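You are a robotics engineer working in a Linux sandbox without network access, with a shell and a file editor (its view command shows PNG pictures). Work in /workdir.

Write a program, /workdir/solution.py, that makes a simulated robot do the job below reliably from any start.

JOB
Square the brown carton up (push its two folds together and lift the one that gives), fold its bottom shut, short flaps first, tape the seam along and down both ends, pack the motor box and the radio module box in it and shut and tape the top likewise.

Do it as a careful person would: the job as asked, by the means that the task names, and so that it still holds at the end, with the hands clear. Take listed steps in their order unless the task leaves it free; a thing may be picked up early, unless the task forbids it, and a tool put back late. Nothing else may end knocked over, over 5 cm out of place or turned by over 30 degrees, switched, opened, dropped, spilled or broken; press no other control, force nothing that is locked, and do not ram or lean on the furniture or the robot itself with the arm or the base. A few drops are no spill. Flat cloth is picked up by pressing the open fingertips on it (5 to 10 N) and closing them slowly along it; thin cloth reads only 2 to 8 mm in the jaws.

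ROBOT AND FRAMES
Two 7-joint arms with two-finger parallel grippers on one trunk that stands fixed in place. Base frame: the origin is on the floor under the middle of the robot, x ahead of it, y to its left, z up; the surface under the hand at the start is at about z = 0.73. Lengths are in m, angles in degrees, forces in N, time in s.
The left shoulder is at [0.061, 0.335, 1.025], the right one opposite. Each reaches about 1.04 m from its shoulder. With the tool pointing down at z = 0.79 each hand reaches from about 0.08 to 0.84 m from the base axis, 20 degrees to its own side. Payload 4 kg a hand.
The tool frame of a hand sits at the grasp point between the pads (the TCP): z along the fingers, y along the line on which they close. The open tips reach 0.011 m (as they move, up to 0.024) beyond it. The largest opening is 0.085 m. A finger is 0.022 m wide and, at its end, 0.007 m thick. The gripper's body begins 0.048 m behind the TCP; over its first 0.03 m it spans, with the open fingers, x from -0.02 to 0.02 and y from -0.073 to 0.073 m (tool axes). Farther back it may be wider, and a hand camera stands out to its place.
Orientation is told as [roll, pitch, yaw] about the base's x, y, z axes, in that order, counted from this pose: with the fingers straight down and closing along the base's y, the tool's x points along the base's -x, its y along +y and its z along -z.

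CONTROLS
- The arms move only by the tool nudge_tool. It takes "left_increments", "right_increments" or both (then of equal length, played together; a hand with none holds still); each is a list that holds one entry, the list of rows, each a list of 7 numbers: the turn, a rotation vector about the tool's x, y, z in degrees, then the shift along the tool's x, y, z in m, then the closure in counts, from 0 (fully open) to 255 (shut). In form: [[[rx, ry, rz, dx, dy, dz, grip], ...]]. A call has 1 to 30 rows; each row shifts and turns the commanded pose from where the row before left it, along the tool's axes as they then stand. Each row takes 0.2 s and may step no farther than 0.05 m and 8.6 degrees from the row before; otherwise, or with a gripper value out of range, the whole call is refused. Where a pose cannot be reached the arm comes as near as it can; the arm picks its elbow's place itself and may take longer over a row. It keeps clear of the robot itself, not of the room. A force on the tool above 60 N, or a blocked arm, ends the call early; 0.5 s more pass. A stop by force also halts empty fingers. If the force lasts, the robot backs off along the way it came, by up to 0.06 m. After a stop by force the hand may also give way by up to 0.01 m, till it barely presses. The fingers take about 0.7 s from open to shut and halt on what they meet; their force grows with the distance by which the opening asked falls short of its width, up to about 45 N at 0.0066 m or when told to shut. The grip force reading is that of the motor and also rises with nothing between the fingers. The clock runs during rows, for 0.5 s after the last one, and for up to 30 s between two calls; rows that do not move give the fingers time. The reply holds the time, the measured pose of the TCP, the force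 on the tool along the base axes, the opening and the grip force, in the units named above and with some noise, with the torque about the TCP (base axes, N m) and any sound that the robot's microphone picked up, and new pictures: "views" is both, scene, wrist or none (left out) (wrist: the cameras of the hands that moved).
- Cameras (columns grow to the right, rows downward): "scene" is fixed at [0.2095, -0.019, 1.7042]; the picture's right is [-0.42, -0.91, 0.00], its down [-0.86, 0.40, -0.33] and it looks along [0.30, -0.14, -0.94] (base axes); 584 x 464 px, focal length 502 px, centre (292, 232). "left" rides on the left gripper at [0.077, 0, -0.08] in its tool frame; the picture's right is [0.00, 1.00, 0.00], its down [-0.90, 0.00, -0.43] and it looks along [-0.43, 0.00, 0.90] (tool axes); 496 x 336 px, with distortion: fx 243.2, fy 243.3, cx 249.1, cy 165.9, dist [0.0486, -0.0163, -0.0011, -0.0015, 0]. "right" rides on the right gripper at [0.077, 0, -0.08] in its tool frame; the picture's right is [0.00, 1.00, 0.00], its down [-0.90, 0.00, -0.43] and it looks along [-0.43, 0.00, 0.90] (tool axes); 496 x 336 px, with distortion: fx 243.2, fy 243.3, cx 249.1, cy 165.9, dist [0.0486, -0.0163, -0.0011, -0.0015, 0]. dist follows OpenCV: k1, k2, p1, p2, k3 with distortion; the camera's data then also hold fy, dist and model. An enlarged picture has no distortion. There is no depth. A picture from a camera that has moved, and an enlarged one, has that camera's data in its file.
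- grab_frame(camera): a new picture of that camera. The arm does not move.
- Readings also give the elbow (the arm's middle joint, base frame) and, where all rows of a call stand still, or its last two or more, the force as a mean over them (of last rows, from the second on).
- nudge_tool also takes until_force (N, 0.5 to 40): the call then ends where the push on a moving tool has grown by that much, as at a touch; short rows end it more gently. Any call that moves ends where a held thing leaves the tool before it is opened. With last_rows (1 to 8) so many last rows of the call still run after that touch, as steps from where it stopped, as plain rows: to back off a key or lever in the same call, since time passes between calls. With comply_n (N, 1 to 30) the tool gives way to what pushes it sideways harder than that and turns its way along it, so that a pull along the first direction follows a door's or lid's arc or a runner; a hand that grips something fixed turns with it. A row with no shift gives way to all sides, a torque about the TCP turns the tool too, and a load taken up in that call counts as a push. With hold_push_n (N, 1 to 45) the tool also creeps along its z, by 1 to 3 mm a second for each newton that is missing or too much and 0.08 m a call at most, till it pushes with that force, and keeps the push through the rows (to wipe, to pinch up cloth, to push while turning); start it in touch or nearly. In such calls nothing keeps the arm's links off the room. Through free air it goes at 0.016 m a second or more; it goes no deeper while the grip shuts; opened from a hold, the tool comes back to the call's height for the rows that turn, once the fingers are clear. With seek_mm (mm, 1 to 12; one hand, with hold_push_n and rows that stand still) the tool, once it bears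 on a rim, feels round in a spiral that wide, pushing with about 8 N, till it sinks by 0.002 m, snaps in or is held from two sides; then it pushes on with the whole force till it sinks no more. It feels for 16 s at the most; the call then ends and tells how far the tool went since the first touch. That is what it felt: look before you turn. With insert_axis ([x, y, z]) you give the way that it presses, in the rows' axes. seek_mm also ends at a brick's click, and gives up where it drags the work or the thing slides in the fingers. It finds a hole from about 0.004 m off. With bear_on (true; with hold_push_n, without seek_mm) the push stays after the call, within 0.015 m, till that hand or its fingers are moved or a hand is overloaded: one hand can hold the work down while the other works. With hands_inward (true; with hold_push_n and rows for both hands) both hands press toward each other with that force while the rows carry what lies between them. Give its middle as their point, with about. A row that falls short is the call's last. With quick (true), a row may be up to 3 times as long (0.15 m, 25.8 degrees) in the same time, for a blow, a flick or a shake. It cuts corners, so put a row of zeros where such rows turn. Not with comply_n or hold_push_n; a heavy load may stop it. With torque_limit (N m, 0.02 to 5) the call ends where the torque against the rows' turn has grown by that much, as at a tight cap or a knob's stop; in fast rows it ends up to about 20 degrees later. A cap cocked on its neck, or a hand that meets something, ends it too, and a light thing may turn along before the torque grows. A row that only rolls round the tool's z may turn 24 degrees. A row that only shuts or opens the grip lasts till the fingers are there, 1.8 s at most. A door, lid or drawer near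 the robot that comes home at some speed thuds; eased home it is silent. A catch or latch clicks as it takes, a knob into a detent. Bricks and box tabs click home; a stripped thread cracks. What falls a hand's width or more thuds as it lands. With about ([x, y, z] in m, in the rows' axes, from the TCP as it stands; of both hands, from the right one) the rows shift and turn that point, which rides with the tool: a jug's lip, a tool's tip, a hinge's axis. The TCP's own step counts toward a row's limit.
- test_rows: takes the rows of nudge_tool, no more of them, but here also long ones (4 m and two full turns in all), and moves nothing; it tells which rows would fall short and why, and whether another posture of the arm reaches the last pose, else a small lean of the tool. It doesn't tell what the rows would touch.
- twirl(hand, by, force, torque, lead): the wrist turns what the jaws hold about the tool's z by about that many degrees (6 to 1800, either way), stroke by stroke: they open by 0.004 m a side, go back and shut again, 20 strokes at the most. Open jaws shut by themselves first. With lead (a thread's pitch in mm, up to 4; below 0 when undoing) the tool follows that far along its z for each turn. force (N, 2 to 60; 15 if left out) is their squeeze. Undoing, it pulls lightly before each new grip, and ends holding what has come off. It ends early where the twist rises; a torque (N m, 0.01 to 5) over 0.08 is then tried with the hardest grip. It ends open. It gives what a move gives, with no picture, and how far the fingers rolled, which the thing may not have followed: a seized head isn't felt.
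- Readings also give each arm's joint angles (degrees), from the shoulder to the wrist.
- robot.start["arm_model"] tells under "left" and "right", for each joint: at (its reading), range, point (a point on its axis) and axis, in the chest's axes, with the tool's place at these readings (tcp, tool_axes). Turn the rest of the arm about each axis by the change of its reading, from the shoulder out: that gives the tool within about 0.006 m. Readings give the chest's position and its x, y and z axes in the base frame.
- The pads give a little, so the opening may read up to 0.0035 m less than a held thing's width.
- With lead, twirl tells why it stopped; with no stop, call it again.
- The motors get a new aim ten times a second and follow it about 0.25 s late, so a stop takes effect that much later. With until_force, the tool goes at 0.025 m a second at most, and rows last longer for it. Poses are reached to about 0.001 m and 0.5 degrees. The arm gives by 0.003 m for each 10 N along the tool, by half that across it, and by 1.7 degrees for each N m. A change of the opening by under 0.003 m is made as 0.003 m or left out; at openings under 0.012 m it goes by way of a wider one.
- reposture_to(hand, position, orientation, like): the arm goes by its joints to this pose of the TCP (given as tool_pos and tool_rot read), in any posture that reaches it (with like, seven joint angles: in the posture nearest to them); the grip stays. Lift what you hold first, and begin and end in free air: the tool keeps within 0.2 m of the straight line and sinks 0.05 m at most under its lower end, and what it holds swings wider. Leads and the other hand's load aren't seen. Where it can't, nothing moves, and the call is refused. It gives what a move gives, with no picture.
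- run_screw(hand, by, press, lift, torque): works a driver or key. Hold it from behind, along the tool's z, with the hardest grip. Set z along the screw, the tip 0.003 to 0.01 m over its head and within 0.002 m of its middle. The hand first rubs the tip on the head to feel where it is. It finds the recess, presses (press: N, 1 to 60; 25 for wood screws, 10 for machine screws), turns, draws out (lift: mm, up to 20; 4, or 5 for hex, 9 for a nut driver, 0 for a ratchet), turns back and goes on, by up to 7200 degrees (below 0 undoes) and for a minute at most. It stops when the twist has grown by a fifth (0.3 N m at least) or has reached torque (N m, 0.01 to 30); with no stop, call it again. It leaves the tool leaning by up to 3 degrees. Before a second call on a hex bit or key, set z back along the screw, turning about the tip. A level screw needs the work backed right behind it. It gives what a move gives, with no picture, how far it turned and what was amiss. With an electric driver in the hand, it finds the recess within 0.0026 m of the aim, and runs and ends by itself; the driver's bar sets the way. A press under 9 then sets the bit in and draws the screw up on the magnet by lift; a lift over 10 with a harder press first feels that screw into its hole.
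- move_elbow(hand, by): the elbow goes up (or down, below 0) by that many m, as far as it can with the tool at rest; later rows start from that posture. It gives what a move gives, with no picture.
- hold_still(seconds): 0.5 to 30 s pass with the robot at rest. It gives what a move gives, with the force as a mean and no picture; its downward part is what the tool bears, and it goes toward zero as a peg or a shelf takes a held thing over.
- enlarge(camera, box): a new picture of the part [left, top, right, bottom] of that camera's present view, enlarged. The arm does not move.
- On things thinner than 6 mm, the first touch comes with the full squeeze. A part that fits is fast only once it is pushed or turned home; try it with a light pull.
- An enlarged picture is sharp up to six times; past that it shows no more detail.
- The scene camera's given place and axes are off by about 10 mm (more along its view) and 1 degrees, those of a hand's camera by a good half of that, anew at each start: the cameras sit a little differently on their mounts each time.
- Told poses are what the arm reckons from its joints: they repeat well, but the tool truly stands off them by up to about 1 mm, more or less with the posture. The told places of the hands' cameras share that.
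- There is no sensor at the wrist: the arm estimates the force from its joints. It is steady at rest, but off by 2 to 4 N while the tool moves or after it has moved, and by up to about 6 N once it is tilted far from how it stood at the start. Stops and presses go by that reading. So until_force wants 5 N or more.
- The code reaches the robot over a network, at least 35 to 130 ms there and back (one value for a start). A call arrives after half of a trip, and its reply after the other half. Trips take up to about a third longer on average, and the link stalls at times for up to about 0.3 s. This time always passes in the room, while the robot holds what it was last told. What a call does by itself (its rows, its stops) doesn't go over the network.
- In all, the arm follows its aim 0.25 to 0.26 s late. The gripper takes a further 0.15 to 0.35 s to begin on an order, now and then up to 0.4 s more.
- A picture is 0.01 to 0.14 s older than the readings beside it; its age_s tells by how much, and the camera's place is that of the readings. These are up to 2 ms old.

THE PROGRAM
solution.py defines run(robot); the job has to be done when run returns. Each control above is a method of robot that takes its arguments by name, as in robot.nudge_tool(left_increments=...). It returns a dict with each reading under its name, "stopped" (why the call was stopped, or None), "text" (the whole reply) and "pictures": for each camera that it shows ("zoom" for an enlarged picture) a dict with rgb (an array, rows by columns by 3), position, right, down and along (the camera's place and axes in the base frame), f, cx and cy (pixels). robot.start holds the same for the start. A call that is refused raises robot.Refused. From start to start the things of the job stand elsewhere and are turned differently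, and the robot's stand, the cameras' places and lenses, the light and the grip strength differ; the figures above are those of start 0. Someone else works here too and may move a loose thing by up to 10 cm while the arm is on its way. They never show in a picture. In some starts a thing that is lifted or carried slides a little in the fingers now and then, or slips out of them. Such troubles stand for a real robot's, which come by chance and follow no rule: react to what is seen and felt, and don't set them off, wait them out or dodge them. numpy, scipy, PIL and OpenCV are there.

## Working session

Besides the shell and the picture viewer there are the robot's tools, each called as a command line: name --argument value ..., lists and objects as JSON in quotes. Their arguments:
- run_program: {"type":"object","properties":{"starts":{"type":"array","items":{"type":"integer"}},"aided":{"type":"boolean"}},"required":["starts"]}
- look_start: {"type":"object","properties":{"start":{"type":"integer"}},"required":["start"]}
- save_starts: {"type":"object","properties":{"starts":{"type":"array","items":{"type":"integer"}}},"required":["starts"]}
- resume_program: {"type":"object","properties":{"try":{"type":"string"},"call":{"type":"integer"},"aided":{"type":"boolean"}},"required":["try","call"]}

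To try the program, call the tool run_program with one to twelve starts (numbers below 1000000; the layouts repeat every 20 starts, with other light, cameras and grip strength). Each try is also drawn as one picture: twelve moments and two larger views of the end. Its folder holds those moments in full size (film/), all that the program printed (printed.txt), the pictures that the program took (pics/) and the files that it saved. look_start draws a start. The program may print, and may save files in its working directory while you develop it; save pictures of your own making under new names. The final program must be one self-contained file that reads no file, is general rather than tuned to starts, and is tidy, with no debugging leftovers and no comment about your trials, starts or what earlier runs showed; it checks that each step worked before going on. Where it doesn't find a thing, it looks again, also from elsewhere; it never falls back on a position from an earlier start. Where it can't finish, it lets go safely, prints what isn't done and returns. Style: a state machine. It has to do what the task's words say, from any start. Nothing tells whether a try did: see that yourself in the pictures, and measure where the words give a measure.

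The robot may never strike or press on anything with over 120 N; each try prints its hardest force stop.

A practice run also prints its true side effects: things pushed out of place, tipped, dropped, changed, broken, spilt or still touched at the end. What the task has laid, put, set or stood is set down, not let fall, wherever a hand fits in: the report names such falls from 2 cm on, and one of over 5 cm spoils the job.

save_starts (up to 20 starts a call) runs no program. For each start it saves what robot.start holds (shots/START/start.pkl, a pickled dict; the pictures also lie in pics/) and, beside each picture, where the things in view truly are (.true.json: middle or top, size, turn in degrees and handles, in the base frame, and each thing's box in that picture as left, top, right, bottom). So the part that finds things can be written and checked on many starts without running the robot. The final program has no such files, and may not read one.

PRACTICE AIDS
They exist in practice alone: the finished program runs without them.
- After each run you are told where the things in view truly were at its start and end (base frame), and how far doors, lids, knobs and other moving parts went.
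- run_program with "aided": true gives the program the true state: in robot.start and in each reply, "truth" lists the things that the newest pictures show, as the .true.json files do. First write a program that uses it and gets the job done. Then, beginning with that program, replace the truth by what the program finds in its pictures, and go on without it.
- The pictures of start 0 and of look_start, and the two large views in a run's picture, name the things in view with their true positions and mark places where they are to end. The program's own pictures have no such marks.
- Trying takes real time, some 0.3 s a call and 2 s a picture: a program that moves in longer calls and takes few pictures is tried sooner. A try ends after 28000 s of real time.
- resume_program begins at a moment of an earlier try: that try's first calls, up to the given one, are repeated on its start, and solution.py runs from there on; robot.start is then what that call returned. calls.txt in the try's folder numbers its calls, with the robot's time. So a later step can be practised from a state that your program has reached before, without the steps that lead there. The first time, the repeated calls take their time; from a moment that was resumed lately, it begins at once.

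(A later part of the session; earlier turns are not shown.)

run_program --starts '[1,2,3,5,6,8,12,14]' --aided true

```text
start 1: the program ran to its end; ended at 1007 s after 573 calls; force stops 0; side effects: none; picture: runs/081_start1/film.png
truly, at the start (base frame, m): brown carton middle [0.312, -0.16, 0.732], turned -69.0 degrees; motor box middle [0.538, 0.138, 0.75], turned -90.0 degrees; brown carton inside top [0.273, -0.176, 0.803], turned -69.0 degrees; radio module box middle [0.466, -0.011, 0.746], turned 156.0 degrees; brown carton back top flap middle [0.441, -0.26, 0.741], turned to 0.0 degrees (shut 90.0, open 0.0); brown carton back wall middle [0.363, -0.291, 0.741], turned to 178.0 degrees (shut 90.0, open 0.0); carton leaflet middle [0.718, -0.246, 0.863], turned -97.0 degrees; red tape gun middle [0.393, -0.533, 0.759], turned 20.0 degrees; brown carton back bottom flap middle [0.285, -0.321, 0.741], turned to 0.0 degrees (shut 90.0, open 0.0); brown carton front top flap middle [0.39, -0.13, 0.732], turned to 0.0 degrees (shut 90.0, open 0.0); folded orange t-shirt middle [0.39, 0.318, 0.761], turned -89.0 degrees; brown carton left top flap middle [0.376, -0.103, 0.738], turned to 0.0 degrees (shut 90.0, open 0.0); folded orange t-shirt middle [0.393, 0.322, 0.74], turned -91.0 degrees; brown carton left wall middle [0.301, -0.132, 0.738], turned to 2.0 degrees (shut 90.0, open 0.0); brown carton front bottom flap middle [0.234, -0.191, 0.732], turned to 0.0 degrees (shut 90.0, open 0.0); brown carton left bottom flap middle [0.227, -0.161, 0.738], turned to 0.0 degrees (shut 90.0, open 0.0)
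truly, at the end (base frame, m): brown carton middle [0.433, -0.068, 0.78], turned 13.0 degrees; brown carton back top flap middle [0.457, -0.173, 0.828], turned to 90.1 degrees (shut 90.0, open 0.0); folded orange t-shirt middle [0.39, 0.318, 0.761], turned -89.0 degrees; brown carton back wall middle [0.464, -0.208, 0.78], turned to 90.2 degrees (shut 90.0, open 0.0); brown carton left top flap middle [0.384, -0.152, 0.824], turned to 89.9 degrees (shut 90.0, open 0.0); red tape gun middle [0.392, -0.532, 0.759], turned 20.0 degrees; brown carton right top flap middle [0.513, -0.123, 0.824], turned to 89.9 degrees (shut 90.0, open 0.0); brown carton front top flap middle [0.441, -0.102, 0.828], turned to 90.3 degrees (shut 90.0, open 0.0); brown carton left wall middle [0.349, -0.16, 0.78], turned to 89.8 degrees (shut 90.0, open 0.0); carton leaflet middle [0.718, -0.246, 0.863], turned -97.0 degrees; brown carton right wall middle [0.548, -0.115, 0.78], turned to 89.8 degrees (shut 90.0, open 0.0); brown carton front bottom flap middle [0.441, -0.102, 0.732], turned to 90.0 degrees (shut 90.0, open 0.0)
truly, parts that move: brown carton back top flap turns from 90 (shut) to 0 (open) degrees: 0 at the start, 0 to 90.3 on the way, 90.1 at the end; brown carton back wall turns from 90 (shut) to 0 (open) degrees: 178 at the start, 45 to 178 on the way, 90.2 at the end; brown carton back bottom flap turns from 90 (shut) to 0 (open) degrees: 0 at the start, 0 to 90.3 on the way, 90 at the end; brown carton front top flap turns from 90 (shut) to 0 (open) degrees: 0 at the start, -0.1 to 90.3 on the way, 90.3 at the end; brown carton left top flap turns from 90 (shut) to 0 (open) degrees: 0 at the start, 0 to 115 on the way, 89.9 at the end; brown carton left wall turns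 from 90 (shut) to 0 (open) degrees: 2 at the start, 2 to 135 on the way, 89.8 at the end; brown carton front bottom flap turns from 90 (shut) to 0 (open) degrees: 0 at the start, -2.1 to 90.3 on the way, 90 at the end; brown carton left bottom flap turns from 90 (shut) to 0 (open) degrees: 0 at the start, 0 to 112.3 on the way, 89.7 at the end

start 2: the program ran to its end; ended at 1000 s after 579 calls; force stops 0; side effects: none; picture: runs/081_start2/film.png
truly, at the start (base frame, m): brown carton middle [0.482, -0.204, 0.732], turned -78.0 degrees; motor box middle [0.486, 0.175, 0.75], turned 149.0 degrees; brown carton inside top [0.441, -0.213, 0.803], turned -78.0 degrees; radio module box middle [0.508, 0.011, 0.746], turned 150.0 degrees; brown carton back bottom flap middle [0.429, -0.358, 0.741], turned to 0.0 degrees (shut 90.0, open 0.0); brown carton back wall middle [0.511, -0.341, 0.741], turned to 178.0 degrees (shut 90.0, open 0.0); brown carton back top flap middle [0.593, -0.324, 0.741], turned to 0.0 degrees (shut 90.0, open 0.0); red tape gun middle [0.538, -0.5, 0.759], turned 3.0 degrees; brown carton front bottom flap middle [0.4, -0.221, 0.732], turned to 0.0 degrees (shut 90.0, open 0.0); brown carton left bottom flap middle [0.398, -0.191, 0.738], turned to 0.0 degrees (shut 90.0, open 0.0); brown carton left wall middle [0.476, -0.174, 0.738], turned to 2.0 degrees (shut 90.0, open 0.0); brown carton front top flap middle [0.564, -0.187, 0.732], turned to 0.0 degrees (shut 90.0, open 0.0); brown carton left top flap middle [0.554, -0.158, 0.738], turned to 0.0 degrees (shut 90.0, open 0.0); folded orange t-shirt middle [0.54, 0.368, 0.761], turned -89.0 degrees
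truly, at the end (base frame, m): brown carton middle [0.476, 0.042, 0.78], turned 15.0 degrees; folded orange t-shirt middle [0.54, 0.368, 0.761], turned -89.0 degrees; red tape gun middle [0.54, -0.498, 0.759], turned 3.0 degrees; brown carton back top flap middle [0.505, -0.062, 0.828], turned to 90.1 degrees (shut 90.0, open 0.0); brown carton back wall middle [0.514, -0.096, 0.78], turned to 90.2 degrees (shut 90.0, open 0.0); brown carton left top flap middle [0.431, -0.045, 0.824], turned to 89.8 degrees (shut 90.0, open 0.0); brown carton left wall middle [0.397, -0.054, 0.78], turned to 89.8 degrees (shut 90.0, open 0.0); brown carton front top flap middle [0.485, 0.008, 0.828], turned to 90.2 degrees (shut 90.0, open 0.0); brown carton right top flap middle [0.559, -0.01, 0.824], turned to 89.9 degrees (shut 90.0, open 0.0)
truly, parts that move: brown carton back bottom flap turns from 90 (shut) to 0 (open) degrees: 0 at the start, 0 to 90.3 on the way, 90 at the end; brown carton back wall turns from 90 (shut) to 0 (open) degrees: 178 at the start, 45 to 178 on the way, 90.2 at the end; brown carton back top flap turns from 90 (shut) to 0 (open) degrees: 0 at the start, -0.8 to 90.3 on the way, 90.1 at the end; brown carton front bottom flap turns from 90 (shut) to 0 (open) degrees: 0 at the start, -0.7 to 90.3 on the way, 90 at the end; brown carton left bottom flap turns from 90 (shut) to 0 (open) degrees: 0 at the start, 0 to 115.4 on the way, 89.7 at the end; brown carton left wall turns from 90 (shut) to 0 (open) degrees: 2 at the start, 2 to 135 on the way, 89.8 at the end; brown carton front top flap turns from 90 (shut) to 0 (open) degrees: 0 at the start, -0.6 to 90.2 on the way, 90.2 at the end; brown carton left top flap turns from 90 (shut) to 0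 (open) degrees: 0 at the start, 0 to 112.9 on the way, 89.8 at the end

start 3: the program ran to its end; ended at 944 s after 553 calls; force stops 0; side effects: none; picture: runs/081_start3/film.png
truly, at the start (base frame, m): brown carton middle [0.364, -0.21, 0.732], turned -60.0 degrees; motor box middle [0.369, 0.031, 0.75], turned 178.0 degrees; brown carton inside top [0.327, -0.231, 0.803], turned -60.0 degrees; radio module box middle [0.475, 0.052, 0.746], turned 82.0 degrees; red tape gun middle [0.479, -0.52, 0.759], turned 22.0 degrees; brown carton back bottom flap middle [0.36, -0.373, 0.741], turned to 0.0 degrees (shut 90.0, open 0.0); brown carton back wall middle [0.433, -0.332, 0.741], turned to 178.0 degrees (shut 90.0, open 0.0); carton leaflet middle [0.723, -0.108, 0.863], turned -100.0 degrees; brown carton back top flap middle [0.506, -0.291, 0.741], turned to 0.0 degrees (shut 90.0, open 0.0); brown carton left top flap middle [0.419, -0.145, 0.738], turned to 0.0 degrees (shut 90.0, open 0.0); folded orange t-shirt middle [0.39, 0.318, 0.761], turned -89.0 degrees; brown carton front top flap middle [0.437, -0.169, 0.732], turned to 0.0 degrees (shut 90.0, open 0.0); brown carton front bottom flap middle [0.291, -0.252, 0.732], turned to 0.0 degrees (shut 90.0, open 0.0); folded orange t-shirt middle [0.393, 0.322, 0.74], turned -91.0 degrees; brown carton left bottom flap middle [0.279, -0.223, 0.738], turned to 0.0 degrees (shut 90.0, open 0.0); brown carton left wall middle [0.349, -0.184, 0.738], turned to 2.0 degrees (shut 90.0, open 0.0)
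truly, at the end (base frame, m): brown carton middle [0.442, -0.069, 0.78], turned 11.0 degrees; brown carton back top flap middle [0.462, -0.175, 0.828], turned to 90.1 degrees (shut 90.0, open 0.0); brown carton back wall middle [0.469, -0.21, 0.78], turned to 90.1 degrees (shut 90.0, open 0.0); brown carton left top flap middle [0.391, -0.152, 0.824], turned to 89.9 degrees (shut 90.0, open 0.0); red tape gun middle [0.472, -0.515, 0.759], turned 21.0 degrees; brown carton right top flap middle [0.521, -0.127, 0.824], turned to 89.9 degrees (shut 90.0, open 0.0); brown carton front top flap middle [0.449, -0.104, 0.828], turned to 90.3 degrees (shut 90.0, open 0.0); brown carton left wall middle [0.356, -0.158, 0.78], turned to 89.9 degrees (shut 90.0, open 0.0); brown carton right wall middle [0.556, -0.12, 0.78], turned to 89.9 degrees (shut 90.0, open 0.0); brown carton front bottom flap middle [0.449, -0.104, 0.732], turned to 90.0 degrees (shut 90.0, open 0.0); carton leaflet middle [0.723, -0.108, 0.863], turned -100.0 degrees
truly, parts that move: brown carton back bottom flap turns from 90 (shut) to 0 (open) degrees: 0 at the start, 0 to 90.3 on the way, 90 at the end; brown carton back wall turns from 90 (shut) to 0 (open) degrees: 178 at the start, 45 to 178 on the way, 90.1 at the end; brown carton back top flap turns from 90 (shut) to 0 (open) degrees: 0 at the start, -0.1 to 90.3 on the way, 90.1 at the end; brown carton left top flap turns from 90 (shut) to 0 (open) degrees: 0 at the start, 0 to 117.5 on the way, 89.9 at the end; brown carton front top flap turns from 90 (shut) to 0 (open) degrees: 0 at the start, -0.2 to 90.3 on the way, 90.3 at the end; brown carton front bottom flap turns from 90 (shut) to 0 (open) degrees: 0 at the start, -1 to 90.3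 on the way, 90 at the end; brown carton left bottom flap turns from 90 (shut) to 0 (open) degrees: 0 at the start, 0 to 112.7 on the way, 89.7 at the end; brown carton left wall turns from 90 (shut) to 0 (open) degrees: 2 at the start, 2 to 135 on the way, 89.9 at the end

start 5: the program ran to its end; ended at 332 s after 247 calls; force stops 0; side effects: none; picture: runs/081_start5/film.png
truly, at the start (base frame, m): brown carton middle [0.5, -0.119, 0.732], turned -77.0 degrees; motor box middle [0.599, 0.222, 0.75], turned 98.0 degrees; brown carton inside top [0.459, -0.129, 0.803], turned -77.0 degrees; radio module box middle [0.47, 0.084, 0.746], turned -9.0 degrees; folded orange t-shirt middle [0.44, 0.418, 0.761], turned -89.0 degrees; folded orange t-shirt middle [0.443, 0.422, 0.74], turned -91.0 degrees; brown carton left bottom flap middle [0.415, -0.108, 0.738], turned to 0.0 degrees (shut 90.0, open 0.0); brown carton front bottom flap middle [0.418, -0.138, 0.732], turned to 0.0 degrees (shut 90.0, open 0.0); brown carton left wall middle [0.493, -0.089, 0.738], turned to 2.0 degrees (shut 90.0, open 0.0); brown carton back bottom flap middle [0.451, -0.274, 0.741], turned to 0.0 degrees (shut 90.0, open 0.0); brown carton back wall middle [0.533, -0.255, 0.741], turned to 178.0 degrees (shut 90.0, open 0.0); brown carton left top flap middle [0.571, -0.071, 0.738], turned to 0.0 degrees (shut 90.0, open 0.0); brown carton front top flap middle [0.582, -0.099, 0.732], turned to 0.0 degrees (shut 90.0, open 0.0); brown carton back top flap middle [0.614, -0.235, 0.741], turned to 0.0 degrees (shut 90.0, open 0.0); carton leaflet middle [0.745, -0.115, 0.863], turned -80.0 degrees; red tape gun middle [0.461, -0.476, 0.759], turned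 23.0 degrees
truly, at the end (base frame, m): brown carton middle [0.5, -0.119, 0.732], turned -77.0 degrees; motor box middle [0.599, 0.222, 0.75], turned 98.0 degrees; brown carton inside top [0.459, -0.129, 0.803], turned -77.0 degrees; radio module box middle [0.47, 0.084, 0.746], turned -9.0 degrees; brown carton right wall middle [0.54, -0.284, 0.734], turned to 2.0 degrees (shut 90.0, open 0.0); brown carton back wall middle [0.533, -0.255, 0.741], turned to 178.0 degrees (shut 90.0, open 0.0); brown carton right top flap middle [0.617, -0.265, 0.734], turned to -0.0 degrees (shut 90.0, open 0.0); brown carton back top flap middle [0.614, -0.235, 0.741], turned to 0.0 degrees (shut 90.0, open 0.0); brown carton back bottom flap middle [0.451, -0.274, 0.741], turned to 0.0 degrees (shut 90.0, open 0.0); red tape gun middle [0.461, -0.476, 0.759], turned 23.0 degrees; carton leaflet middle [0.745, -0.115, 0.863], turned -80.0 degrees; folded orange t-shirt middle [0.44, 0.418, 0.761], turned -89.0 degrees; brown carton front top flap middle [0.582, -0.099, 0.732], turned to 0.0 degrees (shut 90.0, open 0.0); folded orange t-shirt middle [0.443, 0.422, 0.74], turned -91.0 degrees; brown carton left wall middle [0.493, -0.089, 0.738], turned to 2.0 degrees (shut 90.0, open 0.0); brown carton front bottom flap middle [0.418, -0.138, 0.732], turned to 0.0 degrees (shut 90.0, open 0.0)
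truly, parts that move: brown carton left bottom flap turns from 90 (shut) to 0 (open) degrees: 0 at the start, 0 to 0 on the way, 0 at the end; brown carton front bottom flap turns from 90 (shut) to 0 (open) degrees: 0 at the start, 0 to 0 on the way, 0 at the end; brown carton left wall turns from 90 (shut) to 0 (open) degrees: 2 at the start, 2 to 2 on the way, 2 at the end; brown carton back bottom flap turns from 90 (shut) to 0 (open) degrees: 0 at the start, 0 to 0 on the way, 0 at the end; brown carton back wall turns from 90 (shut) to 0 (open) degrees: 178 at the start, 178 to 178 on the way, 178 at the end; brown carton left top flap turns from 90 (shut) to 0 (open) degrees: 0 at the start, 0 to 0 on the way, 0 at the end; brown carton front top flap turns from 90 (shut) to 0 (open) degrees: 0 at the start, 0 to 0 on the way, 0 at the end; brown carton back top flap turns from 90 (shut) to 0 (open) degrees: 0 at the start, 0 to 0 on the way, 0 at the end

start 6: the program ran to its end; ended at 919 s after 547 calls; force stops 0; side effects: none; picture: runs/081_start6/film.png
truly, at the start (base frame, m): brown carton middle [0.479, -0.089, 0.732], turned -132.0 degrees; motor box middle [0.322, 0.106, 0.75], turned 63.0 degrees; brown carton inside top [0.447, -0.061, 0.803], turned -132.0 degrees; radio module box middle [0.477, 0.125, 0.746], turned 143.0 degrees; brown carton back top flap middle [0.448, -0.249, 0.741], turned to 0.0 degrees (shut 90.0, open 0.0); brown carton front top flap middle [0.541, -0.144, 0.732], turned to 0.0 degrees (shut 90.0, open 0.0); brown carton left top flap middle [0.558, -0.119, 0.738], turned to 0.0 degrees (shut 90.0, open 0.0); brown carton back wall middle [0.385, -0.193, 0.741], turned to 178.0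 degrees (shut 90.0, open 0.0); brown carton left wall middle [0.499, -0.066, 0.738], turned to 2.0 degrees (shut 90.0, open 0.0); brown carton back bottom flap middle [0.323, -0.137, 0.741], turned to 0.0 degrees (shut 90.0, open 0.0); carton leaflet middle [0.766, -0.161, 0.863], turned -88.0 degrees; brown carton front bottom flap middle [0.416, -0.033, 0.732], turned to 0.0 degrees (shut 90.0, open 0.0); brown carton left bottom flap middle [0.439, -0.013, 0.738], turned to 0.0 degrees (shut 90.0, open 0.0); red tape gun middle [0.462, -0.431, 0.759], turned 30.0 degrees; folded orange t-shirt middle [0.39, 0.418, 0.761], turned -89.0 degrees; folded orange t-shirt middle [0.393, 0.422, 0.74], turned -91.0 degrees
truly, at the end (base frame, m): brown carton middle [0.446, 0.072, 0.78], turned 18.0 degrees; red tape gun middle [0.462, -0.425, 0.759], turned 28.0 degrees; folded orange t-shirt middle [0.39, 0.418, 0.761], turned -89.0 degrees; brown carton front top flap middle [0.457, 0.038, 0.828], turned to 90.3 degrees (shut 90.0, open 0.0); brown carton back top flap middle [0.48, -0.031, 0.828], turned to 90.1 degrees (shut 90.0, open 0.0); brown carton back wall middle [0.491, -0.065, 0.78], turned to 90.3 degrees (shut 90.0, open 0.0); brown carton right top flap middle [0.531, 0.024, 0.824], turned to 89.9 degrees (shut 90.0, open 0.0); brown carton left top flap middle [0.405, -0.017, 0.824], turned to 89.9 degrees (shut 90.0, open 0.0); carton leaflet middle [0.766, -0.161, 0.863], turned -88.0 degrees; brown carton left wall middle [0.371, -0.028, 0.78], turned to 89.7 degrees (shut 90.0, open 0.0)
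truly, parts that move: brown carton back top flap turns from 90 (shut) to 0 (open) degrees: 0 at the start, -0.9 to 90.3 on the way, 90.1 at the end; brown carton front top flap turns from 90 (shut) to 0 (open) degrees: 0 at the start, -0.8 to 90.3 on the way, 90.3 at the end; brown carton left top flap turns from 90 (shut) to 0 (open) degrees: 0 at the start, 0 to 116.6 on the way, 89.9 at the end; brown carton back wall turns from 90 (shut) to 0 (open) degrees: 178 at the start, 45 to 178 on the way, 90.3 at the end; brown carton left wall turns from 90 (shut) to 0 (open) degrees: 2 at the start, 2 to 135 on the way, 89.7 at the end; brown carton back bottom flap turns from 90 (shut) to 0 (open) degrees: 0 at the start, 0 to 90.3 on the way, 90 at the end; brown carton front bottom flap turns from 90 (shut) to 0 (open) degrees: 0 at the start, 0 to 90.3 on the way, 90 at the end; brown carton left bottom flap turns from 90 (shut) to 0 (open) degrees: 0 at the start, 0 to 113.4 on the way, 89.7 at the end

start 8: the program ran to its end; ended at 1388 s after 775 calls; force stops 0; side effects: none; picture: runs/081_start8/film.png
truly, at the start (base frame, m): brown carton middle [0.369, -0.286, 0.732], turned -56.0 degrees; motor box middle [0.313, -0.011, 0.75], turned 163.0 degrees; brown carton inside top [0.334, -0.309, 0.803], turned -56.0 degrees; radio module box middle [0.475, 0.04, 0.746], turned 114.0 degrees; red tape gun middle [0.519, -0.647, 0.759], turned -4.0 degrees; brown carton back bottom flap middle [0.378, -0.449, 0.741], turned to 0.0 degrees (shut 90.0, open 0.0); brown carton back wall middle [0.447, -0.402, 0.741], turned to 178.0 degrees (shut 90.0, open 0.0); brown carton back top flap middle [0.517, -0.355, 0.741], turned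 to 0.0 degrees (shut 90.0, open 0.0); brown carton left top flap middle [0.418, -0.216, 0.738], turned to 0.0 degrees (shut 90.0, open 0.0); brown carton front top flap middle [0.438, -0.239, 0.732], turned to 0.0 degrees (shut 90.0, open 0.0); carton leaflet middle [0.729, -0.195, 0.863], turned -93.0 degrees; brown carton left wall middle [0.352, -0.261, 0.738], turned to 2.0 degrees (shut 90.0, open 0.0); brown carton front bottom flap middle [0.299, -0.333, 0.732], turned to 0.0 degrees (shut 90.0, open 0.0); brown carton left bottom flap middle [0.286, -0.306, 0.738], turned to 0.0 degrees (shut 90.0, open 0.0)
truly, at the end (base frame, m): brown carton middle [0.432, -0.072, 0.78], turned 14.0 degrees; brown carton back top flap middle [0.463, -0.176, 0.829], turned to 88.3 degrees (shut 90.0, open 0.0); folded orange t-shirt middle [0.44, 0.268, 0.761], turned -89.0 degrees; brown carton back wall middle [0.472, -0.21, 0.78], turned to 92.3 degrees (shut 90.0, open 0.0); brown carton left top flap middle [0.387, -0.156, 0.824], turned to 89.6 degrees (shut 90.0, open 0.0); brown carton right top flap middle [0.516, -0.127, 0.824], turned to 89.6 degrees (shut 90.0, open 0.0); brown carton front top flap middle [0.44, -0.107, 0.829], turned to 88.6 degrees (shut 90.0, open 0.0); brown carton left wall middle [0.353, -0.166, 0.78], turned to 87.7 degrees (shut 90.0, open 0.0); brown carton right wall middle [0.55, -0.117, 0.78], turned to 87.7 degrees (shut 90.0, open 0.0); carton leaflet middle [0.729, -0.195, 0.863], turned -93.0 degrees; brown carton front bottom flap middle [0.44, -0.107, 0.732], turned to 90.0 degrees (shut 90.0, open 0.0); red tape gun middle [0.534, -0.651, 0.759], turned -5.0 degrees
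truly, parts that move: brown carton back bottom flap turns from 90 (shut) to 0 (open) degrees: 0 at the start, 0 to 90.3 on the way, 90 at the end; brown carton back wall turns from 90 (shut) to 0 (open) degrees: 178 at the start, 45 to 178 on the way, 92.3 at the end; brown carton back top flap turns from 90 (shut) to 0 (open) degrees: 0 at the start, -4.5 to 89.8 on the way, 88.3 at the end; brown carton left top flap turns from 90 (shut) to 0 (open) degrees: 0 at the start, 0 to 117.4 on the way, 89.6 at the end; brown carton front top flap turns from 90 (shut) to 0 (open) degrees: 0 at the start, -1.6 to 90 on the way, 88.6 at the end; brown carton left wall turns from 90 (shut) to 0 (open) degrees: 2 at the start, 2 to 135 on the way, 87.7 at the end; brown carton front bottom flap turns from 90 (shut) to 0 (open) degrees: 0 at the start, 0 to 90.4 on the way, 90 at the end; brown carton left bottom flap turns from 90 (shut) to 0 (open) degrees: 0 at the start, 0 to 104.5 on the way, 89.7 at the end

start 12: the program ran to its end; ended at 608 s after 356 calls; force stops 0; side effects: none; picture: runs/081_start12/film.png
truly, at the start (base frame, m): brown carton middle [0.489, -0.116, 0.732], turned 15.0 degrees; motor box middle [0.571, 0.103, 0.75], turned -5.0 degrees; brown carton inside top [0.5, -0.157, 0.803], turned 15.0 degrees; radio module box middle [0.498, 0.212, 0.746], turned 140.0 degrees; brown carton left bottom flap middle [0.48, -0.201, 0.738], turned to 0.0 degrees (shut 90.0, open 0.0); brown carton left wall middle [0.46, -0.124, 0.738], turned to 2.0 degrees (shut 90.0, open 0.0); folded orange t-shirt middle [0.49, 0.418, 0.761], turned -89.0 degrees; brown carton front bottom flap middle [0.511, -0.197, 0.732], turned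 to 0.0 degrees (shut 90.0, open 0.0); brown carton left top flap middle [0.44, -0.046, 0.738], turned to 0.0 degrees (shut 90.0, open 0.0); brown carton back top flap middle [0.603, 0.001, 0.741], turned to 0.0 degrees (shut 90.0, open 0.0); folded orange t-shirt middle [0.493, 0.422, 0.74], turned -91.0 degrees; brown carton front top flap middle [0.468, -0.035, 0.732], turned to 0.0 degrees (shut 90.0, open 0.0); brown carton right top flap middle [0.633, 0.004, 0.734], turned to -0.0 degrees (shut 90.0, open 0.0); red tape gun middle [0.529, -0.369, 0.759], turned 16.0 degrees; brown carton back bottom flap middle [0.646, -0.162, 0.741], turned to 0.0 degrees (shut 90.0, open 0.0); brown carton back wall middle [0.625, -0.081, 0.741], turned to 178.0 degrees (shut 90.0, open 0.0)
truly, at the end (base frame, m): brown carton middle [0.474, 0.081, 0.849], turned -169.0 degrees; radio module box middle [0.664, 0.33, 0.746], turned 180.0 degrees; folded orange t-shirt middle [0.49, 0.418, 0.761], turned -89.0 degrees; brown carton front bottom flap middle [0.474, 0.082, 0.933], turned to -1.2 degrees (shut 90.0, open 0.0); red tape gun middle [0.529, -0.369, 0.759], turned 16.0 degrees; brown carton back bottom flap middle [0.494, -0.062, 0.933], turned to -1.1 degrees (shut 90.0, open 0.0); brown carton back wall middle [0.494, -0.061, 0.849], turned to 92.7 degrees (shut 90.0, open 0.0); brown carton left bottom flap middle [0.552, 0.024, 0.908], turned to 65.9 degrees (shut 90.0, open 0.0); brown carton right bottom flap middle [0.417, -0.004, 0.907], turned to 66.7 degrees (shut 90.0, open 0.0); brown carton front top flap middle [0.474, 0.081, 0.765], turned to 0.9 degrees (shut 90.0, open 0.0); brown carton left wall middle [0.584, 0.028, 0.849], turned to 87.3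 degrees (shut 90.0, open 0.0); brown carton right wall middle [0.384, -0.009, 0.849], turned to 87.3 degrees (shut 90.0, open 0.0); brown carton back top flap middle [0.494, -0.061, 0.765], turned to 0.9 degrees (shut 90.0, open 0.0)
truly, parts that move: brown carton left bottom flap turns from 90 (shut) to 0 (open) degrees: 0 at the start, 0 to 112.6 on the way, 65.9 at the end; brown carton left wall turns from 90 (shut) to 0 (open) degrees: 2 at the start, 2 to 135 on the way, 87.3 at the end; brown carton front bottom flap turns from 90 (shut) to 0 (open) degrees: 0 at the start, -1.2 to 0.1 on the way, -1.2 at the end; brown carton left top flap turns from 90 (shut) to 0 (open) degrees: 0 at the start, 0 to 0 on the way, 0 at the end; brown carton back top flap turns from 90 (shut) to 0 (open) degrees: 0 at the start, 0 to 1.1 on the way, 0.9 at the end; brown carton front top flap turns from 90 (shut) to 0 (open) degrees: 0 at the start, 0 to 1 on the way, 0.9 at the end; brown carton right top flap turns from 90 (shut) to 0 (open) degrees: -0 at the start, -0 to 0.1 on the way, 0.1 at the end; brown carton back bottom flap turns from 90 (shut) to 0 (open) degrees: 0 at the start, -1.2 to 0 on the way, -1.1 at the end

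start 14: the program ran to its end; ended at 934 s after 552 calls; force stops 0; side effects: none; picture: runs/081_start14/film.png
truly, at the start (base frame, m): brown carton middle [0.406, -0.027, 0.732], turned -89.0 degrees; motor box middle [0.323, 0.128, 0.75], turned 152.0 degrees; brown carton inside top [0.364, -0.028, 0.803], turned -89.0 degrees; radio module box middle [0.432, 0.225, 0.746], turned 63.0 degrees; folded orange t-shirt middle [0.44, 0.468, 0.761], turned -89.0 degrees; folded orange t-shirt middle [0.443, 0.472, 0.74], turned -91.0 degrees; brown carton back wall middle [0.409, -0.167, 0.741], turned to 178.0 degrees (shut 90.0, open 0.0); brown carton back top flap middle [0.493, -0.165, 0.741], turned to 0.0 degrees (shut 90.0, open 0.0); brown carton back bottom flap middle [0.325, -0.169, 0.741], turned to 0.0 degrees (shut 90.0, open 0.0); brown carton front top flap middle [0.489, -0.025, 0.732], turned to 0.0 degrees (shut 90.0, open 0.0); brown carton left wall middle [0.405, 0.003, 0.738], turned to 2.0 degrees (shut 90.0, open 0.0); carton leaflet middle [0.738, 0.061, 0.863], turned -79.0 degrees; brown carton left top flap middle [0.485, 0.005, 0.738], turned to 0.0 degrees (shut 90.0, open 0.0); brown carton front bottom flap middle [0.322, -0.029, 0.732], turned to 0.0 degrees (shut 90.0, open 0.0); brown carton left bottom flap middle [0.325, 0.001, 0.738], turned to 0.0 degrees (shut 90.0, open 0.0)
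truly, at the end (base frame, m): brown carton middle [0.439, 0.13, 0.78], turned 17.0 degrees; folded orange t-shirt middle [0.44, 0.468, 0.761], turned -89.0 degrees; red tape gun middle [0.602, -0.414, 0.759], turned -17.0 degrees; brown carton front top flap middle [0.45, 0.095, 0.828], turned to 90.3 degrees (shut 90.0, open 0.0); brown carton right top flap middle [0.524, 0.081, 0.824], turned to 90.0 degrees (shut 90.0, open 0.0); brown carton left top flap middle [0.397, 0.041, 0.824], turned to 90.0 degrees (shut 90.0, open 0.0); brown carton right wall middle [0.558, 0.092, 0.78], turned to 89.8 degrees (shut 90.0, open 0.0); brown carton back top flap middle [0.472, 0.027, 0.828], turned to 90.1 degrees (shut 90.0, open 0.0); brown carton left wall middle [0.363, 0.03, 0.78], turned to 89.8 degrees (shut 90.0, open 0.0)
truly, parts that move: brown carton back wall turns from 90 (shut) to 0 (open) degrees: 178 at the start, 45 to 178 on the way, 90.2 at the end; brown carton back top flap turns from 90 (shut) to 0 (open) degrees: 0 at the start, -0.8 to 90.3 on the way, 90.1 at the end; brown carton back bottom flap turns from 90 (shut) to 0 (open) degrees: 0 at the start, 0 to 90.3 on the way, 90 at the end; brown carton front top flap turns from 90 (shut) to 0 (open) degrees: 0 at the start, -0.1 to 90.3 on the way, 90.3 at the end; brown carton left wall turns from 90 (shut) to 0 (open) degrees: 2 at the start, 2 to 135 on the way, 89.8 at the end; brown carton left top flap turns from 90 (shut) to 0 (open) degrees: 0 at the start, 0 to 114.9 on the way, 90 at the end; brown carton front bottom flap turns from 90 (shut) to 0 (open) degrees: 0 at the start, 0 to 90.3 on the way, 90 at the end; brown carton left bottom flap turns from 90 (shut) to 0 (open)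 degrees: 0 at the start, 0 to 111.6 on the way, 89.7 at the end
```

```bash
cd /workdir && ls runs | tail -20 && cat dev/brief.sh && wc -l src/*.py
```

```text
074_start12
075_start0
075_start1
075_start10
075_start15
075_start18
075_start7
076_start9
077_start7
078_start7
079_start7
080_start7
081_start1
081_start12
081_start14
081_start2
081_start3
081_start5
081_start6
081_start8
#!/bin/bash
# brief view of logs: setbacks, stops, bare shares, heard
for d in "$@"; do echo "=== $d"; grep -E "setback|stop:|bare|heard|not done|packed|ABORT|Trace|Error|short by|reposture|      at " /workdir/runs/$d/log.txt | grep -v "stop: the push\|stop: touch" | cut -c1-${W:-210}; done
  113 src/a_head.py
  256 src/b_arms.py
  211 src/c_vision.py
  228 src/d_models.py
  115 src/e_poses.py
  186 src/f_bench.py
  562 src/g_job.py
 1671 total
```

```bash
cd /workdir && cat runs/081_start5/log.txt | head -80; echo ------; tail -60 runs/081_start12/log.txt
```

```text
find the things
   [0] t=0 [-16, 37, -51, 79, 29, 76, 144] [-10, 18, -46, 86, 13, 81, 143]
   [9] saw flat carton [ 0.584 -0.229] 12.4 [] q=0.35 moved 70 err [ 67.9 -41.4] 89.4  (1.5s)
      at [('survey', 1374)] (array([0.45 , 0.369, 1.06 ]), [-11, 11, -7, 90, 1, 77, 34]) (array([ 0.571, -0.315,  0.957]), [0, 32, 18, 85, -34, 71, -68])
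setback: the flat carton was not recognised
find the things
   [44] t=62 [-11, 11, -7, 90, 1, 77, 34] [-6, 11, 0, 90, 0, 77, 35]
   [52] saw flat carton [ 0.583 -0.228] 12.4 [] q=0.35 moved 70 err [ 67.5 -40.9] 89.4  (1.1s)
      at [('survey', 1374)] (array([0.449, 0.369, 1.059]), [-12, 11, -7, 90, 1, 77, 34]) (array([ 0.571, -0.315,  0.957]), [0, 32, 18, 85, -34, 71, -68])
setback: the flat carton was not recognised
find the things
   [86] t=115 [-12, 11, -7, 90, 1, 77, 34] [-5, 11, 0, 90, 0, 77, 36]
   [94] saw flat carton [ 0.583 -0.229] 12.4 [] q=0.35 moved 70 err [ 67.7 -41.3] 89.4  (1.1s)
      at [('survey', 1374)] (array([0.449, 0.368, 1.059]), [-11, 11, -6, 91, 1, 77, 34]) (array([ 0.571, -0.315,  0.956]), [0, 32, 20, 85, -35, 72, -67])
setback: the flat carton was not recognised
find the things
   [128] t=174 [-11, 11, -6, 90, 1, 77, 34] [-4, 11, 2, 91, 0, 77, 36]
   [136] saw flat carton [ 0.583 -0.228] 12.5 [] q=0.36 moved 70 err [ 67.5 -41.2] 89.5  (1.1s)
      at [('survey', 1374)] (array([0.449, 0.369, 1.06 ]), [-9, 11, -5, 90, 1, 77, 34]) (array([ 0.571, -0.316,  0.956]), [2, 33, 23, 85, -37, 72, -66])
setback: the flat carton was not recognised
find the things
   [168] t=228 [-10, 11, -5, 90, 1, 77, 34] [0, 11, 6, 90, -1, 77, 37]
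   [176] saw flat carton [ 0.583 -0.229] 12.3 [] q=0.36 moved 70 err [ 67.7 -41.5] 89.3  (1.0s)
      at [('survey', 1374)] (array([0.449, 0.369, 1.059]), [-10, 11, -6, 91, 1, 77, 34]) (array([ 0.572, -0.315,  0.956]), [3, 33, 26, 85, -38, 73, -65])
setback: the flat carton was not recognised
find the things
   [209] t=284 [-10, 11, -6, 91, 1, 77, 34] [0, 11, 7, 91, -1, 77, 37]
   [217] saw flat carton [ 0.583 -0.228] 12.4 [] q=0.33 moved 70 err [ 67.2 -41. ] 89.4  (1.1s)
setback the flat carton was not recognised
ABORTED
------
stand the carton bottom up
   [154] t=251 [-10, 12, -6, 90, 1, 78, 34] [-13, 11, -8, 90, 1, 77, 34]
   [158] saw upturned carton [0.48  0.011] 11.3 [ 3.  0. -4.  1.] q=0.69 moved 1 err [3.3 1.2] 0.3 BBF0 BTF0 BW86 FBF0 FTF0 LBF0 LTF0 LW94 RBF0 RTF0 RW94 (1.8s)
fold the short flaps
   [158] t=255 [5, 35, 3, 64, -32, 94, -66] [6, 35, 0, 64, -31, 91, -69]
   [161] saw upturned carton [0.48  0.011] 11.5 [3. 0. 5. 0.] q=0.73 moved 0 err [3.  1.5] 0.5 BBF0 BTF0 BW86 FBF0 FTF0 LBF0 LTF0 LW94 RBF0 RTF0 RW94 (2.1s)
      [172] confirm upturned carton 250/259
fold the long flaps
   [176] t=288 [23, 36, -1, 64, -12, 77, -33] [34, 29, -27, 80, 26, 78, 125]
   [183] saw upturned carton [0.484 0.009] 8.4 [ 5. 60.  1. -1.] q=0.75 moved 4 err [-1.3 -2.7] -2.6 BBF-1 BTF1 BW93 FBF-1 FTF0 LBF56 LTF0 LW87 RBF60 RTF0 RW87 (4.4s)
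fold the short flaps
   [183] t=297 [6, 34, 4, 62, -33, 96, -66] [14, 34, 16, 62, -39, 97, -65]
   [186] saw upturned carton [0.484 0.008] 8.3 [ 5. 60.  1. -1.] q=0.78 moved 0 err [-1.1 -3.1] -2.7 BBF-1 BTF1 BW93 FBF-1 FTF0 LBF56 LTF0 LW87 RBF60 RTF0 RW87 (2.1s)
      [196] confirm upturned carton 239/254
fold the long flaps
   [200] t=331 [25, 38, 1, 61, -14, 79, -29] [40, 29, -17, 78, 20, 78, 127]
   [208] saw upturned carton [0.483 0.008] 8.2 [ 4. 60.  1. -1.] q=0.78 moved 0 err [-1.5 -2.8] -2.8 BBF-1 BTF1 BW93 FBF-1 FTF0 LBF60 LTF0 LW87 RBF62 RTF0 RW87 (4.0s)
fold the short flaps
   [208] t=342 [8, 35, 7, 61, -35, 96, -66] [11, 35, 12, 61, -37, 96, -66]
   [211] saw upturned carton [0.483 0.008] 8.2 [ 4. 60.  1. -1.] q=0.76 moved 0 err [-1.5 -2.8] -2.8 BBF-1 BTF1 BW93 FBF-1 FTF0 LBF60 LTF0 LW87 RBF62 RTF0 RW87 (2.2s)
      [221] confirm upturned carton 230/248
fold the long flaps
   [225] t=375 [25, 38, 2, 61, -14, 79, -29] [33, 31, -29, 78, 26, 80, 122]
   [232] saw upturned carton [0.483 0.008] 8.5 [ 4. 60.  1. -1.] q=0.77 moved 1 err [-1.1 -2.5] -2.5 BBF-1 BTF1 BW93 FBF-1 FTF1 LBF62 LTF0 LW87 RBF64 RTF0 RW87 (3.8s)
fold the short flaps
   [232] t=385 [9, 35, 10, 61, -36, 97, -65] [13, 35, 14, 61, -38, 97, -66]
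   [235] saw upturned carton [0.483 0.008] 8.5 [ 4. 60.  1. -1.] q=0.77 moved 0 err [-0.9 -2.7] -2.5 BBF-1 BTF1 BW93 FBF-1 FTF1 LBF62 LTF0 LW87 RBF64 RTF0 RW87 (2.0s)
      [245] confirm upturned carton 249/266
fold the long flaps
   [249] t=417 [27, 37, 4, 62, -16, 79, -28] [39, 29, -18, 78, 21, 78, 126]
   [257] saw upturned carton [0.483 0.007] 8.4 [ 4. 60.  1. -1.] q=0.77 moved 1 err [-0.9 -2.6] -2.6 BBF-1 BTF1 BW93 FBF-1 FTF1 LBF64 LTF0 LW87 RBF65 RTF0 RW87 (3.9s)
fold the short flaps
   [257] t=428 [9, 35, 11, 62, -36, 97, -65] [11, 34, 11, 62, -37, 96, -67]
   [260] saw upturned carton [0.483 0.007] 8.5 [ 4. 60.  1. -1.] q=0.75 moved 0 err [-1.2 -2.7] -2.5 BBF-1 BTF1 BW93 FBF-1 FTF1 LBF64 LTF0 LW87 RBF65 RTF0 RW87 (2.1s)
      [270] confirm upturned carton 229/245
fold the long flaps
   [274] t=461 [28, 37, 6, 62, -17, 79, -28] [33, 31, -30, 78, 27, 80, 121]
   [281] saw upturned carton [0.483 0.007] 8.3 [ 4. 60.  1. -1.] q=0.75 moved 0 err [-1.3 -2.5] -2.7 BBF-1 BTF1 BW93 FBF-1 FTF1 LBF65 LTF0 LW87 RBF66 RTF0 RW87 (3.9s)
fold the short flaps
   [281] t=470 [11, 35, 14, 62, -38, 98, -64] [12, 35, 14, 62, -38, 97, -66]
   [284] saw upturned carton [0.483 0.007] 8.4 [ 5. 60.  1. -1.] q=0.78 moved 0 err [-1.2 -3. ] -2.6 BBF-1 BTF1 BW93 FBF-1 FTF1 LBF65 LTF0 LW87 RBF66 RTF0 RW87 (1.9s)
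      [294] confirm upturned carton 241/258
fold the long flaps
   [298] t=503 [29, 38, 9, 61, -19, 80, -27] [39, 29, -19, 78, 22, 78, 126]
   [306] saw upturned carton [0.483 0.007] 8.3 [ 4. 60.  1. -1.] q=0.79 moved 0 err [-1.3 -2.7] -2.7 BBF-1 BTF1 BW93 FBF-1 FTF1 LBF65 LTF0 LW87 RBF66 RTF0 RW87 (3.9s)
fold the short flaps
   [306] t=514 [12, 35, 15, 62, -39, 98, -64] [10, 34, 9, 61, -35, 96, -67]
   [309] saw upturned carton [0.483 0.007] 8.2 [ 4. 60.  1. -1.] q=0.80 moved 0 err [-1.3 -2.7] -2.8 BBF-1 BTF1 BW93 FBF-1 FTF1 LBF65 LTF0 LW87 RBF66 RTF0 RW87 (2.0s)
      [319] confirm upturned carton 235/255
fold the long flaps
   [323] t=548 [30, 37, 10, 62, -20, 80, -26] [37, 30, -23, 78, 24, 79, 124]
   [330] saw upturned carton [0.483 0.007] 8.4 [ 4. 60.  1. -1.] q=0.77 moved 1 err [-1.4 -3.3] -2.6 BBF-1 BTF1 BW93 FBF-1 FTF1 LBF66 LTF0 LW87 RBF66 RTF0 RW87 (4.2s)
fold the short flaps
   [330] t=557 [13, 35, 18, 62, -40, 99, -63] [16, 35, 21, 62, -42, 99, -64]
   [333] saw upturned carton [0.483 0.007] 8.3 [ 4. 60.  1. -1.] q=0.77 moved 0 err [-1.3 -3.4] -2.7 BBF-1 BTF1 BW93 FBF-1 FTF1 LBF66 LTF0 LW87 RBF66 RTF0 RW87 (2.2s)
      [342] confirm upturned carton 239/256
fold the long flaps
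   [346] t=589 [32, 38, 13, 62, -22, 80, -25] [36, 30, -24, 78, 24, 80, 123]
   [353] saw upturned carton [0.483 0.007] 8.3 [ 4. 60.  1. -1.] q=0.79 moved 1 err [-1.  -2.9] -2.7 BBF-1 BTF1 BW93 FBF-1 FTF1 LBF66 LTF0 LW87 RBF67 RTF0 RW87 (4.0s)
not done: fold the short flaps, fold the long flaps, tape the seam, put the tape gun back, check the tape, turn the carton upright, pack the boxes, fold the short flaps at the top, fold the long flaps at the top, tape the seam at the top, put the tape gun back at the top, check the tape at the top
```

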